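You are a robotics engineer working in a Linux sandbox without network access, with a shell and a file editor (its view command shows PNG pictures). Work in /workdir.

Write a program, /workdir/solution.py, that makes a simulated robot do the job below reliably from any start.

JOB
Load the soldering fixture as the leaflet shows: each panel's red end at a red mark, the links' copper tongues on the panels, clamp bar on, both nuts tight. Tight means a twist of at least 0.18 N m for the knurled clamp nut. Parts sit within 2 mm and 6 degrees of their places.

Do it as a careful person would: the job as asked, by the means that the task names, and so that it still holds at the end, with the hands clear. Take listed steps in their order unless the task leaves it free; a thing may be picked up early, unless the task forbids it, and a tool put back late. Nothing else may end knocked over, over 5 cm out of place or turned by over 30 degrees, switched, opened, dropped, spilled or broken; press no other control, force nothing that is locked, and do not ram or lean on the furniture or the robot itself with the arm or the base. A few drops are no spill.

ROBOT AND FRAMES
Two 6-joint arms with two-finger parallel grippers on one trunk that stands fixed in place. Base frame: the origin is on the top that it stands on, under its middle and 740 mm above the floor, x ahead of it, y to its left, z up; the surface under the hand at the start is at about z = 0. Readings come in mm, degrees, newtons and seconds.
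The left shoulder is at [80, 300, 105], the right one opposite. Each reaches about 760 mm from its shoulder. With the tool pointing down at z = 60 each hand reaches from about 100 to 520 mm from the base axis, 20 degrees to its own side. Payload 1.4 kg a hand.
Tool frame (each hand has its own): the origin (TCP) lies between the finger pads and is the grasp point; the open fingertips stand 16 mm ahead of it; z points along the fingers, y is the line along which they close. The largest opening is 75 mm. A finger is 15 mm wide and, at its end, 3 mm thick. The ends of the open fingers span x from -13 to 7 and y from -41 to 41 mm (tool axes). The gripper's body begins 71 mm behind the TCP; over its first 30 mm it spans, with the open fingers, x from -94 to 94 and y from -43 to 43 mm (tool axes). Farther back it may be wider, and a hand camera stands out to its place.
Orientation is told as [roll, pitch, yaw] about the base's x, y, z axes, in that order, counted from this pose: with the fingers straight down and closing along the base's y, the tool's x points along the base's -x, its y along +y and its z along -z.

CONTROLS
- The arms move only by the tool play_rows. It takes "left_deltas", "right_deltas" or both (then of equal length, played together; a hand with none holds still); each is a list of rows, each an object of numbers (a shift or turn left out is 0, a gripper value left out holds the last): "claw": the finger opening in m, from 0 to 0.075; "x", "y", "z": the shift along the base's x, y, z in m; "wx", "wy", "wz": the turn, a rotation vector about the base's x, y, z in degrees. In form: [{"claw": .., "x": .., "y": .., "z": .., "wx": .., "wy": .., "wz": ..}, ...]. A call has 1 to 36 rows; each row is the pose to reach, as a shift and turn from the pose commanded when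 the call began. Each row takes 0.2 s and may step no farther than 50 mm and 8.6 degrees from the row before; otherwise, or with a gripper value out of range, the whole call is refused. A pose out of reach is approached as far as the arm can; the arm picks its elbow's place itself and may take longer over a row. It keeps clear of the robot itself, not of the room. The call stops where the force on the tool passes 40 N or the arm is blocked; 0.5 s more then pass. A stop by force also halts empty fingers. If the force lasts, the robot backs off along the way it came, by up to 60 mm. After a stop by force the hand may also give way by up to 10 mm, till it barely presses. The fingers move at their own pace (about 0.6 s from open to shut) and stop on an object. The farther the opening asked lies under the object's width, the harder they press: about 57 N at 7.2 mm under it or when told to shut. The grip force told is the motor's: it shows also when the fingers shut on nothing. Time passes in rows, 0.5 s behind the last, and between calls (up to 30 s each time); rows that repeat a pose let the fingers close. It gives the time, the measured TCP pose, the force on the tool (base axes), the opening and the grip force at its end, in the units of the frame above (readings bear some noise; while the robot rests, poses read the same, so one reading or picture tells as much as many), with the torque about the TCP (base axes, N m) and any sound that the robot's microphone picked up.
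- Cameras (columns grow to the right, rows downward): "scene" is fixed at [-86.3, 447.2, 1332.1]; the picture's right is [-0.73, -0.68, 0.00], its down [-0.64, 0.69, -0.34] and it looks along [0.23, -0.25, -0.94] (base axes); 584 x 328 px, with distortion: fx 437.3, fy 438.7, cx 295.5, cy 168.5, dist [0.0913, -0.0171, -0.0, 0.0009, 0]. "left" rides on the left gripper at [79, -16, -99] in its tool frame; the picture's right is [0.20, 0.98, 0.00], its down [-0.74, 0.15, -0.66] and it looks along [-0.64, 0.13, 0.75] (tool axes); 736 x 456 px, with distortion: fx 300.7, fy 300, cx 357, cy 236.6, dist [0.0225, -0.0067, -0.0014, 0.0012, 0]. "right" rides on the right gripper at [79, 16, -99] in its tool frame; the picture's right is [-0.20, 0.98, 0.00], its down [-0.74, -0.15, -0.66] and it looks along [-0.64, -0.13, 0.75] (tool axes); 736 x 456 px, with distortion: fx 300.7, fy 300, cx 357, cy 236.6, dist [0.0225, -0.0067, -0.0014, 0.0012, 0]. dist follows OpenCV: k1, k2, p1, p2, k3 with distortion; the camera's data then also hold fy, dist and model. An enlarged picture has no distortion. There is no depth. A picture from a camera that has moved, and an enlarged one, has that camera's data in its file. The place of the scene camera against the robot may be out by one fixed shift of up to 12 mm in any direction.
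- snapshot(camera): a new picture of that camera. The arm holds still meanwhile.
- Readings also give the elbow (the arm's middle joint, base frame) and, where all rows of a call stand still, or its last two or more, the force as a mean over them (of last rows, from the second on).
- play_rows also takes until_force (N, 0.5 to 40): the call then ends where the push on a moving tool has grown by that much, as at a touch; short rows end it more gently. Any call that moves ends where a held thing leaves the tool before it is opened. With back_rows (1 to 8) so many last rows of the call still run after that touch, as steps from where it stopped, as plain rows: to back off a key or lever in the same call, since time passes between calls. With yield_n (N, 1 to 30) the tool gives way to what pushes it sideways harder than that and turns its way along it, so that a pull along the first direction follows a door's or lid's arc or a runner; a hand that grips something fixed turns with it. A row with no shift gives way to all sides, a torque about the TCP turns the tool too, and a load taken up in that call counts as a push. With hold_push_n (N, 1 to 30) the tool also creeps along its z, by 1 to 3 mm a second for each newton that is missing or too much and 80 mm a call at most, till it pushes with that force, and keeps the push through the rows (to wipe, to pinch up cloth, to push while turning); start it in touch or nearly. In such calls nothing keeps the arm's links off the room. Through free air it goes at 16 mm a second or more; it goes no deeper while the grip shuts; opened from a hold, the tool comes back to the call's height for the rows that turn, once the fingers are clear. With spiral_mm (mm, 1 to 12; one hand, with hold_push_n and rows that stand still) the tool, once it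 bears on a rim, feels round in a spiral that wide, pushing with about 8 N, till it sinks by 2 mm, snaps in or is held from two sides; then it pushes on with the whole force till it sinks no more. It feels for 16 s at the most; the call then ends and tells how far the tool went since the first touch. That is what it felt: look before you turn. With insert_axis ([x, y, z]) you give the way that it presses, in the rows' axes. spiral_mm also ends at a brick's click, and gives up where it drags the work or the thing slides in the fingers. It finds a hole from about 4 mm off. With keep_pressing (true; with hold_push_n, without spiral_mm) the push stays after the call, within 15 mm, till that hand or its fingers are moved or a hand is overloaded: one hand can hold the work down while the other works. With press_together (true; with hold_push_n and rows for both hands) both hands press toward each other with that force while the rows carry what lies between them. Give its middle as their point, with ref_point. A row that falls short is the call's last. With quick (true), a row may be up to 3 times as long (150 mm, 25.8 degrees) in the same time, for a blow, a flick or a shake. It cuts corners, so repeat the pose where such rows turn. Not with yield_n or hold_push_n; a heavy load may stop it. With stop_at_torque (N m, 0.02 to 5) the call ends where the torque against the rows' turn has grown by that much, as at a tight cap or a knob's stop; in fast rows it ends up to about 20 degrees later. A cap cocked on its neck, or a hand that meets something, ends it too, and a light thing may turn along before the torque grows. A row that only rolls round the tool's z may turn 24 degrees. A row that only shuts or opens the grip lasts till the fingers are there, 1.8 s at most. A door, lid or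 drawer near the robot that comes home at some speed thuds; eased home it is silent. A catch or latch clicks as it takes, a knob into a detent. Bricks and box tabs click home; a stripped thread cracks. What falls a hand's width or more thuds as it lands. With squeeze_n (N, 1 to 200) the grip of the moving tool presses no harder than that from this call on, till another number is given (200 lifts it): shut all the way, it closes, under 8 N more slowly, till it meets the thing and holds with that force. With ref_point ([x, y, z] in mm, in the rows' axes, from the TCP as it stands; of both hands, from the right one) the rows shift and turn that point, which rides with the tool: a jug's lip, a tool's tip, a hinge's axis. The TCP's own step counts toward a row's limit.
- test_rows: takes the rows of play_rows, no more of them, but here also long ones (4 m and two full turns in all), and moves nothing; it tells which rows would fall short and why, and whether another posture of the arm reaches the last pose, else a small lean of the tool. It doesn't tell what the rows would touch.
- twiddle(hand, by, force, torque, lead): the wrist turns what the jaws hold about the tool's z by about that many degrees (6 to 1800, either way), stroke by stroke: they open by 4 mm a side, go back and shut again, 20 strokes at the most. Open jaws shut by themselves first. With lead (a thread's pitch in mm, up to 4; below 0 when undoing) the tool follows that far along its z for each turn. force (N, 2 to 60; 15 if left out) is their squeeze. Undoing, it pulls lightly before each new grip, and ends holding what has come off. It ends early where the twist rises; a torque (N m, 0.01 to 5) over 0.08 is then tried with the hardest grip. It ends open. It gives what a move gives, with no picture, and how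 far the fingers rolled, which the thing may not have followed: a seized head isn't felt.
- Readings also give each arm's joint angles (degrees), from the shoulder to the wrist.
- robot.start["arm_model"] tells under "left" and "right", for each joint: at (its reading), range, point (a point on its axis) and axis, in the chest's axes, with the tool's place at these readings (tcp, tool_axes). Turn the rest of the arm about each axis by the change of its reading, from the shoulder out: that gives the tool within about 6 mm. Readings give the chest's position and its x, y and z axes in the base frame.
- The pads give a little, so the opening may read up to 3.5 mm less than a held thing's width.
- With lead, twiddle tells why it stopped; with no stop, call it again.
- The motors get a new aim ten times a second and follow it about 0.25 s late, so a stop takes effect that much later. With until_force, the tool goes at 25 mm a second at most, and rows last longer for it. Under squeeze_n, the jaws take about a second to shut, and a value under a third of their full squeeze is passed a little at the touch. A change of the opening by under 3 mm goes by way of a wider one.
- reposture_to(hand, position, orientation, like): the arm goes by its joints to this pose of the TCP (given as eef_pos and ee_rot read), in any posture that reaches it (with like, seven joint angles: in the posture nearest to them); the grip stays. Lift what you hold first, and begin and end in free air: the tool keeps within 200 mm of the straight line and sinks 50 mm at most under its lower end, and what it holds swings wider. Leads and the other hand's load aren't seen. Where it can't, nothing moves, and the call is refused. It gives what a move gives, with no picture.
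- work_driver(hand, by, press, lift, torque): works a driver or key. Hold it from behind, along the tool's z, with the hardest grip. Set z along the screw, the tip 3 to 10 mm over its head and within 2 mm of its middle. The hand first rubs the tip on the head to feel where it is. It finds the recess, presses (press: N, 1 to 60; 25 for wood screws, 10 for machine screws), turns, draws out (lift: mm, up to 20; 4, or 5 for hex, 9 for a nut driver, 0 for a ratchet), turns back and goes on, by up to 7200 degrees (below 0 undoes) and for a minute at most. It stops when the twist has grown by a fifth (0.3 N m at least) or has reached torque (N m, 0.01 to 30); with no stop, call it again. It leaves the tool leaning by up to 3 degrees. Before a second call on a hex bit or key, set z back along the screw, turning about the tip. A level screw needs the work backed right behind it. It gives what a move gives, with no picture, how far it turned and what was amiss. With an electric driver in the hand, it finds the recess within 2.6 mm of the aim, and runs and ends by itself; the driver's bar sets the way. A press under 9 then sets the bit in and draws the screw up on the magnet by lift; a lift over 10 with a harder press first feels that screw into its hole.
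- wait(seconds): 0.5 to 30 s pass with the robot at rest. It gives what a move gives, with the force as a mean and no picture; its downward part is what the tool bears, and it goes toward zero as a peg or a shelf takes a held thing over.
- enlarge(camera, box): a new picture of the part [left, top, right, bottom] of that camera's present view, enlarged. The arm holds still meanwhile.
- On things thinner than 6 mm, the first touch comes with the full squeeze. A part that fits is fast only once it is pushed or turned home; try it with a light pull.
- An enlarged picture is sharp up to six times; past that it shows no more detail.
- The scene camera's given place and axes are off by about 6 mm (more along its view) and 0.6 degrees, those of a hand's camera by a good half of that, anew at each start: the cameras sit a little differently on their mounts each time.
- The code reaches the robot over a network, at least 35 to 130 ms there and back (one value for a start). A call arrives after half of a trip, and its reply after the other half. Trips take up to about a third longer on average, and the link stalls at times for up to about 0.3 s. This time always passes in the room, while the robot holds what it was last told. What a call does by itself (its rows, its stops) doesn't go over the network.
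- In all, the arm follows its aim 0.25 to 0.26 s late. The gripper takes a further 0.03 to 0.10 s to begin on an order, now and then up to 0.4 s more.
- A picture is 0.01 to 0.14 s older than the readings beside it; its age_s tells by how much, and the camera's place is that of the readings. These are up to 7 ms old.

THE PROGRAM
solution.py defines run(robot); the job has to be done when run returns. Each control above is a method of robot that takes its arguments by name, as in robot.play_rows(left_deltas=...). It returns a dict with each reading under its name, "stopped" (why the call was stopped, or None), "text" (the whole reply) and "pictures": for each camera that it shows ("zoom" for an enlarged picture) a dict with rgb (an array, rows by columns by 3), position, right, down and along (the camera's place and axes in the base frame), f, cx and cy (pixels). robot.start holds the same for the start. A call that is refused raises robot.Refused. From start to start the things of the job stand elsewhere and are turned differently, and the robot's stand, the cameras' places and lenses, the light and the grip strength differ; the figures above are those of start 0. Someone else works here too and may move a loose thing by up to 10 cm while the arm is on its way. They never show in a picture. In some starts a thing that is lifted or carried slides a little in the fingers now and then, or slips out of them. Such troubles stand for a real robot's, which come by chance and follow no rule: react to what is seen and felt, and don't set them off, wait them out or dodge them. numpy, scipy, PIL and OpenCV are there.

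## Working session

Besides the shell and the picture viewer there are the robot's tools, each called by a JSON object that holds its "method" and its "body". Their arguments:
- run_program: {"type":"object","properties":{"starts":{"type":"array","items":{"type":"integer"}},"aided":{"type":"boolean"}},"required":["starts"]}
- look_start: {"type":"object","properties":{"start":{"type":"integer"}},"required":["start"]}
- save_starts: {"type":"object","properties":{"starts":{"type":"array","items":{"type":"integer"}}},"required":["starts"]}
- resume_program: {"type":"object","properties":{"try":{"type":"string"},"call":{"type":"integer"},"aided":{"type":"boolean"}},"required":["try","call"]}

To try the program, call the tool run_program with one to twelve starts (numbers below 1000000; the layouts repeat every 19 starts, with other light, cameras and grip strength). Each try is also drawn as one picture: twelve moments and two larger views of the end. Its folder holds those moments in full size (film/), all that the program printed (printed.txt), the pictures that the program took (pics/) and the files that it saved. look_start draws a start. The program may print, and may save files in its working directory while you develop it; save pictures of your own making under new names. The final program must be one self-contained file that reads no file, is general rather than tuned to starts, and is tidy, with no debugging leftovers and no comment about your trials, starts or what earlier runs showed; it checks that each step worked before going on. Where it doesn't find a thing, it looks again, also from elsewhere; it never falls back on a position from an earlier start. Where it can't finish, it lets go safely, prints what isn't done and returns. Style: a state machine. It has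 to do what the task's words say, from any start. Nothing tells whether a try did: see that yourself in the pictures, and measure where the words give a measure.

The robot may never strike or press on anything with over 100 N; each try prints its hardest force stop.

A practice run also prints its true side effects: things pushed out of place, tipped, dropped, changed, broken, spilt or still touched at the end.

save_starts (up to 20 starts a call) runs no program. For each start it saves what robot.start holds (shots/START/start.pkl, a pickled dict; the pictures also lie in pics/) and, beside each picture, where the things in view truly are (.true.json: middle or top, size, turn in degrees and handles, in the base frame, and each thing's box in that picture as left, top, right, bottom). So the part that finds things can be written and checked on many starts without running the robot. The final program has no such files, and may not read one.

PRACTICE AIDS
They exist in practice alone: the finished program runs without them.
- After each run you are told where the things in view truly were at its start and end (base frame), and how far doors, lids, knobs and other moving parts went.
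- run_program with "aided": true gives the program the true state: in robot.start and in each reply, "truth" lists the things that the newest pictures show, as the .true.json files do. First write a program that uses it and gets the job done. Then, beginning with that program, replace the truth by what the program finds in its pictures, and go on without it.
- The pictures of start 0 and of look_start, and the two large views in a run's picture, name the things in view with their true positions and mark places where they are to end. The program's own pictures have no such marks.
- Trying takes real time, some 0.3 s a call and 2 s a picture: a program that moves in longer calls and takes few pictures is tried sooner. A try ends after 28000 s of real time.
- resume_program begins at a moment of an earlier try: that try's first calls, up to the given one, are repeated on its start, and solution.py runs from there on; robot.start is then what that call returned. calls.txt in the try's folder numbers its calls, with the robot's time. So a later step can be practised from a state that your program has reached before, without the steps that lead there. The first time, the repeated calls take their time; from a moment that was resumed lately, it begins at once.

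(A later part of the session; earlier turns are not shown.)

{"method": "run_program", "body": {"starts": [140,143,144,145,146,147,148,150,152,153,157,159]}}

```text
start 140: the program ran to its end; ended at 957 s after 729 calls; force stops 0; side effects: none; picture: runs/074_start140/film.png
truly, at the start (base frame, mm): red-tipped solar panel middle [187.0, 237.0, 17.0], turned -78.0 degrees; red-tipped solar panel middle [206.0, 147.0, 17.0], turned 102.0 degrees; red-tipped solar panel middle [250.0, 250.0, 17.0], turned 102.0 degrees; red-tipped solar panel middle [269.0, 160.0, 17.0], turned -78.0 degrees; red-tipped solar panel middle [322.0, 218.0, 17.0], turned -78.0 degrees; tab link middle [228.0, -411.0, 15.0], turned -65.0 degrees; tab link middle [153.0, -540.0, 11.0], turned -34.0 degrees; tab link middle [293.0, -316.0, 15.0], turned 137.0 degrees; tab link middle [290.0, -454.0, 15.0], turned -88.0 degrees; clamp bar middle [368.0, -95.0, 6.0], turned -89.0 degrees; knurled clamp nut middle [451.0, -470.0, 8.0], turned 179.0 degrees; knurled clamp nut middle [334.0, -471.0, 12.0], turned -103.0 degrees; black parts tray middle [291.0, -401.0, 5.0], turned -88.0 degrees; panel rest middle [259.0, 205.0, 8.0], turned -78.0 degrees
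truly, at the end (base frame, mm): red-tipped solar panel middle [262.0, 26.0, 22.0], turned 0.0 degrees; red-tipped solar panel middle [262.0, -32.0, 22.0], turned 180.0 degrees; red-tipped solar panel middle [262.0, -206.0, 22.0], turned 0.0 degrees; red-tipped solar panel middle [262.0, -90.0, 22.0], turned 0.0 degrees; red-tipped solar panel middle [262.0, -148.0, 22.0], turned -180.0 degrees; tab link middle [228.0, -61.0, 23.0], turned 90.0 degrees; tab link middle [228.0, -177.0, 23.0], turned 90.0 degrees; tab link middle [297.0, -119.0, 23.0], turned -90.0 degrees; tab link middle [297.0, -3.0, 23.0], turned -90.0 degrees; clamp bar middle [262.0, -91.0, 29.0], turned -90.0 degrees; knurled clamp nut middle [262.0, 68.0, 43.0], turned -36.0 degrees; knurled clamp nut middle [262.0, -248.0, 43.0], turned 153.0 degrees; black parts tray middle [291.0, -401.0, 5.0], turned -88.0 degrees; panel rest middle [259.0, 205.0, 8.0], turned -78.0 degrees
Setback with the panel 5: the part is not where it was.
Setback with the panel 5: the part is not where it was.
The fixture is loaded and both nuts are tight.

start 143: the program ran to its end; ended at 974 s after 910 calls; force stops 1, the hardest at 40 N; side effects: none; picture: runs/074_start143/film.png
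truly, at the start (base frame, mm): red-tipped solar panel middle [115.0, 156.0, 17.0], turned -97.0 degrees; red-tipped solar panel middle [103.0, 65.0, 17.0], turned 83.0 degrees; red-tipped solar panel middle [178.0, 148.0, 17.0], turned 83.0 degrees; red-tipped solar panel middle [166.0, 57.0, 17.0], turned -97.0 degrees; red-tipped solar panel middle [236.0, 94.0, 17.0], turned -97.0 degrees; tab link middle [136.0, -537.0, 11.0], turned 168.0 degrees; tab link middle [202.0, -603.0, 15.0], turned -99.0 degrees; tab link middle [273.0, -508.0, 15.0], turned -99.0 degrees; tab link middle [256.0, -612.0, 15.0], turned -99.0 degrees; clamp bar middle [435.0, -185.0, 6.0], turned 95.0 degrees; knurled clamp nut middle [323.0, -572.0, 12.0], turned 178.0 degrees; knurled clamp nut middle [280.0, -688.0, 9.0], turned -121.0 degrees; leaflet middle [586.0, -199.0, 133.0], turned -87.0 degrees; black parts tray middle [267.0, -560.0, 5.0], turned -99.0 degrees; panel rest middle [172.0, 102.0, 8.0], turned -97.0 degrees
truly, at the end (base frame, mm): red-tipped solar panel middle [262.0, -132.0, 22.0], turned 180.0 degrees; red-tipped solar panel middle [262.0, -306.0, 22.0], turned 0.0 degrees; red-tipped solar panel middle [262.0, -190.0, 22.0], turned 0.0 degrees; red-tipped solar panel middle [262.0, -248.0, 22.0], turned -179.0 degrees; red-tipped solar panel middle [262.0, -74.0, 22.0], turned 0.0 degrees; tab link middle [296.0, -103.0, 23.0], turned -90.0 degrees; tab link middle [228.0, -277.0, 23.0], turned 90.0 degrees; tab link middle [227.0, -161.0, 23.0], turned 90.0 degrees; tab link middle [296.0, -219.0, 23.0], turned -90.0 degrees; clamp bar middle [262.0, -190.0, 29.0], turned 90.0 degrees; knurled clamp nut middle [262.0, -348.0, 43.0], turned 127.0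 degrees; knurled clamp nut middle [262.0, -32.0, 43.0], turned 117.0 degrees; black parts tray middle [267.0, -561.0, 5.0], turned -99.0 degrees; panel rest middle [172.0, 102.0, 8.0], turned -97.0 degrees; leaflet middle [586.0, -199.0, 133.0], turned -87.0 degrees
Setback with the nut beside panel 1: the right arm was stopped in row 1 (right hand): the force on the tool passed its limit at 40 N (the readings are from after the stop); the commanded pose is now the measured one.
The fixture is loaded and both nuts are tight.

start 144: the program ran to its end; ended at 977 s after 843 calls; force stops 0; side effects: none; picture: runs/074_start144/film.png
truly, at the start (base frame, mm): red-tipped solar panel middle [187.0, 208.0, 17.0], turned -92.0 degrees; red-tipped solar panel middle [184.0, 116.0, 17.0], turned 88.0 degrees; red-tipped solar panel middle [251.0, 205.0, 17.0], turned 88.0 degrees; red-tipped solar panel middle [248.0, 113.0, 17.0], turned -92.0 degrees; red-tipped solar panel middle [313.0, 157.0, 17.0], turned -92.0 degrees; tab link middle [154.0, -449.0, 15.0], turned -102.0 degrees; tab link middle [131.0, -552.0, 15.0], turned -102.0 degrees; tab link middle [208.0, -460.0, 15.0], turned -102.0 degrees; tab link middle [185.0, -564.0, 15.0], turned -102.0 degrees; clamp bar middle [348.0, -202.0, 6.0], turned 91.0 degrees; knurled clamp nut middle [319.0, -412.0, 9.0], turned -129.0 degrees; knurled clamp nut middle [451.0, -407.0, 8.0], turned -14.0 degrees; leaflet middle [559.0, -131.0, 133.0], turned -92.0 degrees; panel rest middle [249.0, 159.0, 8.0], turned -92.0 degrees; black parts tray middle [199.0, -513.0, 5.0], turned -102.0 degrees
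truly, at the end (base frame, mm): red-tipped solar panel middle [262.0, -132.0, 22.0], turned 180.0 degrees; red-tipped solar panel middle [262.0, -306.0, 22.0], turned 0.0 degrees; red-tipped solar panel middle [262.0, -190.0, 22.0], turned 0.0 degrees; red-tipped solar panel middle [262.0, -248.0, 22.0], turned 180.0 degrees; red-tipped solar panel middle [262.0, -74.0, 22.0], turned 0.0 degrees; tab link middle [227.0, -161.0, 23.0], turned 90.0 degrees; tab link middle [228.0, -277.0, 23.0], turned 90.0 degrees; tab link middle [297.0, -103.0, 23.0], turned -90.0 degrees; tab link middle [297.0, -219.0, 23.0], turned -90.0 degrees; clamp bar middle [263.0, -190.0, 29.0], turned 90.0 degrees; knurled clamp nut middle [262.0, -32.0, 43.0], turned 167.0 degrees; knurled clamp nut middle [262.0, -348.0, 43.0], turned 27.0 degrees; black parts tray middle [199.0, -513.0, 5.0], turned -102.0 degrees; panel rest middle [249.0, 159.0, 8.0], turned -92.0 degrees
The fixture is loaded and both nuts are tight.

start 145: the program ran to its end; ended at 856 s after 671 calls; force stops 0; side effects: none; picture: runs/074_start145/film.png
truly, at the start (base frame, mm): red-tipped solar panel middle [218.0, 309.0, 17.0], turned -106.0 degrees; red-tipped solar panel middle [194.0, 221.0, 17.0], turned 74.0 degrees; red-tipped solar panel middle [280.0, 292.0, 17.0], turned 74.0 degrees; red-tipped solar panel middle [255.0, 204.0, 17.0], turned -106.0 degrees; red-tipped solar panel middle [329.0, 231.0, 17.0], turned -106.0 degrees; tab link middle [218.0, -378.0, 15.0], turned -111.0 degrees; tab link middle [180.0, -477.0, 15.0], turned -111.0 degrees; tab link middle [269.0, -398.0, 15.0], turned -111.0 degrees; tab link middle [231.0, -497.0, 15.0], turned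 -111.0 degrees; clamp bar middle [396.0, -84.0, 6.0], turned -110.0 degrees; knurled clamp nut middle [369.0, -285.0, 8.0], turned 164.0 degrees; knurled clamp nut middle [315.0, -512.0, 12.0], turned 37.0 degrees; panel rest middle [268.0, 248.0, 8.0], turned -106.0 degrees; black parts tray middle [253.0, -448.0, 5.0], turned -111.0 degrees; leaflet middle [591.0, -58.0, 133.0], turned -90.0 degrees
truly, at the end (base frame, mm): red-tipped solar panel middle [262.0, -90.0, 22.0], turned 0.0 degrees; red-tipped solar panel middle [262.0, -206.0, 22.0], turned 0.0 degrees; red-tipped solar panel middle [262.0, -32.0, 22.0], turned 180.0 degrees; red-tipped solar panel middle [262.0, 26.0, 22.0], turned 0.0 degrees; red-tipped solar panel middle [262.0, -148.0, 22.0], turned 180.0 degrees; tab link middle [297.0, -3.0, 23.0], turned -90.0 degrees; tab link middle [227.0, -61.0, 23.0], turned 90.0 degrees; tab link middle [228.0, -177.0, 23.0], turned 90.0 degrees; tab link middle [296.0, -119.0, 23.0], turned -90.0 degrees; clamp bar middle [262.0, -90.0, 29.0], turned -90.0 degrees; knurled clamp nut middle [262.0, -248.0, 43.0], turned 53.0 degrees; knurled clamp nut middle [262.0, 68.0, 43.0], turned 63.0 degrees; black parts tray middle [253.0, -448.0, 5.0], turned -111.0 degrees; panel rest middle [268.0, 248.0, 8.0], turned -106.0 degrees
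The fixture is loaded and both nuts are tight.

start 146: the program ran to its end; ended at 902 s after 985 calls; force stops 0; side effects: none; picture: runs/074_start146/film.png
truly, at the start (base frame, mm): red-tipped solar panel middle [252.0, 362.0, 17.0], turned -55.0 degrees; red-tipped solar panel middle [304.0, 286.0, 17.0], turned 125.0 degrees; red-tipped solar panel middle [304.0, 398.0, 17.0], turned 125.0 degrees; red-tipped solar panel middle [357.0, 323.0, 17.0], turned -55.0 degrees; red-tipped solar panel middle [383.0, 397.0, 17.0], turned -55.0 degrees; tab link middle [182.0, -292.0, 15.0], turned -96.0 degrees; tab link middle [237.0, -298.0, 15.0], turned -96.0 degrees; clamp bar middle [364.0, -28.0, 6.0], turned 80.0 degrees; knurled clamp nut middle [449.0, -226.0, 8.0], turned 75.0 degrees; knurled clamp nut middle [433.0, -350.0, 8.0], turned -1.0 degrees; panel rest middle [330.0, 361.0, 8.0], turned -55.0 degrees; black parts tray middle [234.0, -351.0, 5.0], turned -96.0 degrees; leaflet middle [589.0, 29.0, 133.0], turned -92.0 degrees
truly, at the end (base frame, mm): red-tipped solar panel middle [262.0, -48.0, 22.0], turned 180.0 degrees; red-tipped solar panel middle [262.0, 68.0, 22.0], turned 180.0 degrees; red-tipped solar panel middle [262.0, 126.0, 22.0], turned 0.0 degrees; red-tipped solar panel middle [262.0, 10.0, 22.0], turned 0.0 degrees; red-tipped solar panel middle [262.0, -106.0, 22.0], turned 0.0 degrees; tab link middle [297.0, -19.0, 23.0], turned -91.0 degrees; tab link middle [297.0, 97.0, 23.0], turned -90.0 degrees; tab link middle [227.0, -77.0, 23.0], turned 90.0 degrees; tab link middle [227.0, 39.0, 23.0], turned 90.0 degrees; clamp bar middle [261.0, 10.0, 29.0], turned 90.0 degrees; knurled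 clamp nut middle [262.0, 168.0, 43.0], turned 83.0 degrees; knurled clamp nut middle [262.0, -148.0, 43.0], turned 89.0 degrees; black parts tray middle [234.0, -351.0, 5.0], turned -96.0 degrees; panel rest middle [330.0, 361.0, 8.0], turned -55.0 degrees
Setback with the link between panels 4 and 5: the part is not where it was.
The fixture is loaded and both nuts are tight.

start 147: the program ran to its end; ended at 884 s after 739 calls; force stops 0; side effects: none; picture: runs/074_start147/film.png
truly, at the start (base frame, mm): red-tipped solar panel middle [237.0, 240.0, 17.0], turned -115.0 degrees; red-tipped solar panel middle [198.0, 156.0, 17.0], turned 65.0 degrees; red-tipped solar panel middle [295.0, 213.0, 17.0], turned 65.0 degrees; red-tipped solar panel middle [256.0, 130.0, 17.0], turned -115.0 degrees; red-tipped solar panel middle [334.0, 145.0, 17.0], turned -115.0 degrees; tab link middle [127.0, -494.0, 15.0], turned -85.0 degrees; tab link middle [166.0, -586.0, 15.0], turned 171.0 degrees; tab link middle [217.0, -472.0, 15.0], turned -52.0 degrees; tab link middle [347.0, -582.0, 11.0], turned -174.0 degrees; clamp bar middle [356.0, -219.0, 6.0], turned -84.0 degrees; knurled clamp nut middle [345.0, -459.0, 8.0], turned -7.0 degrees; knurled clamp nut middle [430.0, -570.0, 8.0], turned 51.0 degrees; black parts tray middle [189.0, -542.0, 5.0], turned -85.0 degrees; panel rest middle [276.0, 171.0, 8.0], turned -115.0 degrees
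truly, at the end (base frame, mm): red-tipped solar panel middle [262.0, -74.0, 22.0], turned 0.0 degrees; red-tipped solar panel middle [262.0, -306.0, 22.0], turned 0.0 degrees; red-tipped solar panel middle [262.0, -190.0, 22.0], turned 0.0 degrees; red-tipped solar panel middle [262.0, -248.0, 22.0], turned -180.0 degrees; red-tipped solar panel middle [262.0, -132.0, 22.0], turned 180.0 degrees; tab link middle [227.0, -161.0, 23.0], turned 90.0 degrees; tab link middle [297.0, -103.0, 23.0], turned -90.0 degrees; tab link middle [296.0, -219.0, 23.0], turned -90.0 degrees; tab link middle [228.0, -277.0, 23.0], turned 90.0 degrees; clamp bar middle [262.0, -191.0, 29.0], turned -90.0 degrees; knurled clamp nut middle [262.0, -32.0, 43.0], turned -14.0 degrees; knurled clamp nut middle [262.0, -348.0, 43.0], turned -70.0 degrees; black parts tray middle [189.0, -542.0, 5.0], turned -85.0 degrees; panel rest middle [276.0, 171.0, 8.0], turned -115.0 degrees; leaflet middle [546.0, -218.0, 133.0], turned -96.0 degrees
The fixture is loaded and both nuts are tight.

start 148: the program ran to its end; ended at 944 s after 913 calls; force stops 0; side effects: none; picture: runs/074_start148/film.png
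truly, at the start (base frame, mm): red-tipped solar panel middle [217.0, 354.0, 17.0], turned -88.0 degrees; red-tipped solar panel middle [220.0, 262.0, 17.0], turned 92.0 degrees; red-tipped solar panel middle [281.0, 356.0, 17.0], turned 92.0 degrees; red-tipped solar panel middle [284.0, 264.0, 17.0], turned -88.0 degrees; red-tipped solar panel middle [346.0, 312.0, 17.0], turned -88.0 degrees; tab link middle [252.0, -321.0, 15.0], turned 91.0 degrees; tab link middle [171.0, -235.0, 11.0], turned -31.0 degrees; tab link middle [326.0, -282.0, 15.0], turned -88.0 degrees; tab link middle [329.0, -387.0, 15.0], turned -88.0 degrees; clamp bar middle [396.0, 31.0, 6.0], turned 80.0 degrees; knurled clamp nut middle [376.0, -183.0, 8.0], turned -44.0 degrees; knurled clamp nut middle [398.0, -333.0, 12.0], turned -2.0 degrees; black parts tray middle [329.0, -334.0, 5.0], turned -88.0 degrees; panel rest middle [283.0, 310.0, 8.0], turned -88.0 degrees; leaflet middle [576.0, -100.0, 133.0], turned -86.0 degrees
truly, at the end (base frame, mm): red-tipped solar panel middle [262.0, 10.0, 22.0], turned 0.0 degrees; red-tipped solar panel middle [262.0, 68.0, 22.0], turned 179.0 degrees; red-tipped solar panel middle [262.0, -106.0, 22.0], turned 0.0 degrees; red-tipped solar panel middle [262.0, 126.0, 22.0], turned 0.0 degrees; red-tipped solar panel middle [262.0, -48.0, 22.0], turned 180.0 degrees; tab link middle [228.0, 39.0, 23.0], turned 90.0 degrees; tab link middle [227.0, -77.0, 23.0], turned 90.0 degrees; tab link middle [297.0, 97.0, 23.0], turned -90.0 degrees; tab link middle [297.0, -19.0, 23.0], turned -90.0 degrees; clamp bar middle [262.0, 11.0, 29.0], turned 90.0 degrees; knurled clamp nut middle [262.0, -148.0, 43.0], turned -122.0 degrees; knurled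 clamp nut middle [262.0, 168.0, 43.0], turned -71.0 degrees; black parts tray middle [329.0, -334.0, 5.0], turned -88.0 degrees; panel rest middle [283.0, 310.0, 8.0], turned -88.0 degrees
The fixture is loaded and both nuts are tight.

start 150: the program ran to its end; ended at 1009 s after 832 calls; force stops 0; side effects: none; picture: runs/074_start150/film.png
truly, at the start (base frame, mm): red-tipped solar panel middle [315.0, 89.0, 17.0], turned 86.0 degrees; red-tipped solar panel middle [385.0, 177.0, 17.0], turned 86.0 degrees; red-tipped solar panel middle [379.0, 85.0, 17.0], turned -94.0 degrees; red-tipped solar panel middle [446.0, 127.0, 17.0], turned -94.0 degrees; tab link middle [221.0, -495.0, 15.0], turned -17.0 degrees; tab link middle [178.0, -585.0, 15.0], turned -96.0 degrees; tab link middle [365.0, -377.0, 11.0], turned -14.0 degrees; tab link middle [242.0, -620.0, 15.0], turned 136.0 degrees; clamp bar middle [400.0, -163.0, 6.0], turned -97.0 degrees; knurled clamp nut middle [322.0, -476.0, 12.0], turned 73.0 degrees; knurled clamp nut middle [450.0, -521.0, 8.0], turned 173.0 degrees; leaflet middle [569.0, -205.0, 133.0], turned -96.0 degrees; panel rest middle [382.0, 131.0, 8.0], turned -94.0 degrees; black parts tray middle [240.0, -538.0, 5.0], turned -96.0 degrees
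truly, at the end (base frame, mm): red-tipped solar panel middle [262.0, -132.0, 22.0], turned 180.0 degrees; red-tipped solar panel middle [262.0, -190.0, 22.0], turned 0.0 degrees; red-tipped solar panel middle [262.0, -74.0, 22.0], turned 0.0 degrees; red-tipped solar panel middle [262.0, -248.0, 22.0], turned -180.0 degrees; red-tipped solar panel middle [262.0, -306.0, 22.0], turned 0.0 degrees; tab link middle [228.0, -277.0, 23.0], turned 90.0 degrees; tab link middle [297.0, -219.0, 23.0], turned -90.0 degrees; tab link middle [227.0, -161.0, 23.0], turned 90.0 degrees; tab link middle [297.0, -103.0, 23.0], turned -90.0 degrees; clamp bar middle [262.0, -189.0, 29.0], turned -90.0 degrees; knurled clamp nut middle [262.0, -32.0, 43.0], turned 100.0 degrees; knurled clamp nut middle [262.0, -348.0, 43.0], turned 36.0 degrees; black parts tray middle [240.0, -538.0, 5.0], turned -96.0 degrees; panel rest middle [382.0, 131.0, 8.0], turned -94.0 degrees; leaflet middle [569.0, -205.0, 133.0], turned -96.0 degrees
Setback with the link between panels 2 and 3: the part does not go into its place.
The fixture is loaded and both nuts are tight.

start 152: the program ran to its end; ended at 891 s after 777 calls; force stops 0; side effects: none; picture: runs/074_start152/film.png
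truly, at the start (base frame, mm): red-tipped solar panel middle [198.0, 297.0, 17.0], turned 89.0 degrees; red-tipped solar panel middle [264.0, 388.0, 17.0], turned 89.0 degrees; red-tipped solar panel middle [262.0, 296.0, 17.0], turned -91.0 degrees; red-tipped solar panel middle [327.0, 341.0, 17.0], turned -91.0 degrees; tab link middle [104.0, -30.0, 11.0], turned -92.0 degrees; tab link middle [137.0, -188.0, 11.0], turned 110.0 degrees; tab link middle [289.0, -180.0, 15.0], turned -174.0 degrees; tab link middle [306.0, -321.0, 15.0], turned -95.0 degrees; clamp bar middle [394.0, 85.0, 6.0], turned 93.0 degrees; knurled clamp nut middle [369.0, -176.0, 12.0], turned 41.0 degrees; knurled clamp nut middle [352.0, -354.0, 12.0], turned 58.0 degrees; black parts tray middle [314.0, -268.0, 5.0], turned -95.0 degrees; panel rest middle [263.0, 342.0, 8.0], turned -91.0 degrees; leaflet middle [596.0, 60.0, 133.0], turned -90.0 degrees
truly, at the end (base frame, mm): red-tipped solar panel middle [262.0, 118.0, 22.0], turned 180.0 degrees; red-tipped solar panel middle [262.0, 2.0, 22.0], turned 179.0 degrees; red-tipped solar panel middle [262.0, -56.0, 22.0], turned 0.0 degrees; red-tipped solar panel middle [262.0, 176.0, 22.0], turned 0.0 degrees; red-tipped solar panel middle [262.0, 60.0, 22.0], turned 0.0 degrees; tab link middle [297.0, 147.0, 23.0], turned -90.0 degrees; tab link middle [228.0, -27.0, 23.0], turned 90.0 degrees; tab link middle [297.0, 31.0, 23.0], turned -90.0 degrees; tab link middle [227.0, 89.0, 23.0], turned 90.0 degrees; clamp bar middle [262.0, 61.0, 29.0], turned 90.0 degrees; knurled clamp nut middle [262.0, 218.0, 43.0], turned 157.0 degrees; knurled clamp nut middle [262.0, -98.0, 43.0], turned 139.0 degrees; panel rest middle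 [263.0, 342.0, 8.0], turned -91.0 degrees; black parts tray middle [314.0, -268.0, 5.0], turned -95.0 degrees
The fixture is loaded and both nuts are tight.

start 153: the program ran to its end; ended at 853 s after 753 calls; force stops 0; side effects: none; picture: runs/074_start153/film.png
truly, at the start (base frame, mm): red-tipped solar panel middle [304.0, 208.0, 17.0], turned -116.0 degrees; red-tipped solar panel middle [264.0, 125.0, 17.0], turned 64.0 degrees; red-tipped solar panel middle [361.0, 180.0, 17.0], turned 64.0 degrees; red-tipped solar panel middle [321.0, 97.0, 17.0], turned -116.0 degrees; red-tipped solar panel middle [399.0, 110.0, 17.0], turned -116.0 degrees; tab link middle [147.0, -410.0, 11.0], turned -25.0 degrees; tab link middle [182.0, -554.0, 11.0], turned 24.0 degrees; tab link middle [245.0, -376.0, 12.0], turned -178.0 degrees; tab link middle [298.0, -609.0, 15.0], turned 135.0 degrees; clamp bar middle [390.0, -213.0, 6.0], turned -86.0 degrees; knurled clamp nut middle [374.0, -476.0, 12.0], turned -72.0 degrees; knurled clamp nut middle [365.0, -590.0, 12.0], turned -99.0 degrees; leaflet middle [569.0, -253.0, 133.0], turned -95.0 degrees; panel rest middle [341.0, 138.0, 8.0], turned -116.0 degrees; black parts tray middle [316.0, -542.0, 5.0], turned -99.0 degrees
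truly, at the end (base frame, mm): red-tipped solar panel middle [262.0, -132.0, 22.0], turned 180.0 degrees; red-tipped solar panel middle [262.0, -306.0, 22.0], turned 0.0 degrees; red-tipped solar panel middle [262.0, -190.0, 22.0], turned 0.0 degrees; red-tipped solar panel middle [262.0, -74.0, 22.0], turned 0.0 degrees; red-tipped solar panel middle [262.0, -248.0, 22.0], turned 179.0 degrees; tab link middle [227.0, -161.0, 23.0], turned 91.0 degrees; tab link middle [227.0, -277.0, 23.0], turned 90.0 degrees; tab link middle [296.0, -103.0, 23.0], turned -90.0 degrees; tab link middle [297.0, -219.0, 23.0], turned -90.0 degrees; clamp bar middle [263.0, -191.0, 29.0], turned -90.0 degrees; knurled clamp nut middle [262.0, -32.0, 43.0], turned 46.0 degrees; knurled clamp nut middle [262.0, -348.0, 43.0], turned -146.0 degrees; black parts tray middle [316.0, -542.0, 5.0], turned -99.0 degrees; panel rest middle [341.0, 138.0, 8.0], turned -116.0 degrees; leaflet middle [569.0, -253.0, 133.0], turned -95.0 degrees
The fixture is loaded and both nuts are tight.

start 157: the program ran to its end; ended at 1018 s after 865 calls; force stops 0; side effects: none; picture: runs/074_start157/film.png
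truly, at the start (base frame, mm): red-tipped solar panel middle [250.0, 310.0, 17.0], turned -102.0 degrees; red-tipped solar panel middle [232.0, 220.0, 17.0], turned 78.0 degrees; red-tipped solar panel middle [313.0, 297.0, 17.0], turned 78.0 degrees; red-tipped solar panel middle [295.0, 207.0, 17.0], turned -102.0 degrees; red-tipped solar panel middle [367.0, 239.0, 17.0], turned -102.0 degrees; tab link middle [163.0, -348.0, 16.0], turned 13.0 degrees; tab link middle [162.0, -465.0, 11.0], turned 120.0 degrees; tab link middle [246.0, -369.0, 15.0], turned -77.0 degrees; tab link middle [270.0, -472.0, 15.0], turned -77.0 degrees; clamp bar middle [366.0, -56.0, 6.0], turned -83.0 degrees; knurled clamp nut middle [320.0, -307.0, 12.0], turned 164.0 degrees; knurled clamp nut middle [498.0, -381.0, 8.0], turned 45.0 degrees; panel rest middle [304.0, 252.0, 8.0], turned -102.0 degrees; black parts tray middle [260.0, -420.0, 5.0], turned -77.0 degrees; leaflet middle [578.0, -43.0, 133.0], turned -94.0 degrees
truly, at the end (base frame, mm): red-tipped solar panel middle [262.0, -90.0, 22.0], turned 0.0 degrees; red-tipped solar panel middle [262.0, -148.0, 22.0], turned -180.0 degrees; red-tipped solar panel middle [262.0, -206.0, 22.0], turned 0.0 degrees; red-tipped solar panel middle [262.0, 26.0, 22.0], turned 0.0 degrees; red-tipped solar panel middle [262.0, -32.0, 22.0], turned 180.0 degrees; tab link middle [228.0, -177.0, 23.0], turned 90.0 degrees; tab link middle [296.0, -3.0, 23.0], turned -90.0 degrees; tab link middle [296.0, -119.0, 23.0], turned -90.0 degrees; tab link middle [227.0, -61.0, 23.0], turned 90.0 degrees; clamp bar middle [262.0, -89.0, 29.0], turned -90.0 degrees; knurled clamp nut middle [262.0, -248.0, 43.0], turned -149.0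 degrees; knurled clamp nut middle [262.0, 68.0, 43.0], turned -171.0 degrees; black parts tray middle [291.0, -415.0, 5.0], turned -72.0 degrees; panel rest middle [304.0, 252.0, 8.0], turned -102.0 degrees
The fixture is loaded and both nuts are tight.

start 159: the program ran to its end; ended at 860 s after 714 calls; force stops 0; side effects: none; picture: runs/074_start159/film.png
truly, at the start (base frame, mm): red-tipped solar panel middle [187.0, 237.0, 17.0], turned -78.0 degrees; red-tipped solar panel middle [206.0, 147.0, 17.0], turned 102.0 degrees; red-tipped solar panel middle [250.0, 250.0, 17.0], turned 102.0 degrees; red-tipped solar panel middle [269.0, 160.0, 17.0], turned -78.0 degrees; red-tipped solar panel middle [322.0, 218.0, 17.0], turned -78.0 degrees; tab link middle [228.0, -411.0, 15.0], turned -65.0 degrees; tab link middle [153.0, -540.0, 11.0], turned -34.0 degrees; tab link middle [293.0, -316.0, 15.0], turned 137.0 degrees; tab link middle [290.0, -454.0, 15.0], turned -88.0 degrees; clamp bar middle [368.0, -95.0, 6.0], turned -89.0 degrees; knurled clamp nut middle [451.0, -470.0, 8.0], turned 179.0 degrees; knurled clamp nut middle [334.0, -471.0, 12.0], turned -103.0 degrees; black parts tray middle [291.0, -401.0, 5.0], turned -88.0 degrees; panel rest middle [259.0, 205.0, 8.0], turned -78.0 degrees
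truly, at the end (base frame, mm): red-tipped solar panel middle [262.0, -148.0, 22.0], turned 180.0 degrees; red-tipped solar panel middle [262.0, -206.0, 22.0], turned 0.0 degrees; red-tipped solar panel middle [262.0, -32.0, 22.0], turned -180.0 degrees; red-tipped solar panel middle [262.0, -90.0, 22.0], turned 0.0 degrees; red-tipped solar panel middle [262.0, 26.0, 22.0], turned 0.0 degrees; tab link middle [227.0, -61.0, 23.0], turned 90.0 degrees; tab link middle [228.0, -177.0, 23.0], turned 90.0 degrees; tab link middle [296.0, -3.0, 23.0], turned -90.0 degrees; tab link middle [297.0, -119.0, 23.0], turned -90.0 degrees; clamp bar middle [262.0, -90.0, 29.0], turned -90.0 degrees; knurled clamp nut middle [262.0, 68.0, 43.0], turned 144.0 degrees; knurled clamp nut middle [262.0, -248.0, 43.0], turned -121.0 degrees; black parts tray middle [291.0, -401.0, 5.0], turned -88.0 degrees; panel rest middle [259.0, 205.0, 8.0], turned -78.0 degrees
The fixture is loaded and both nuts are tight.
```

```bash
cd /workdir && cmp solution.py final_074.py && echo same && wc -l solution.py && grep -n -i -E "open\(|pickle|truth|imwrite|np\.save|start [0-9]|trial|debug" solution.py | head -20
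```

```text
same
2123 solution.py
```

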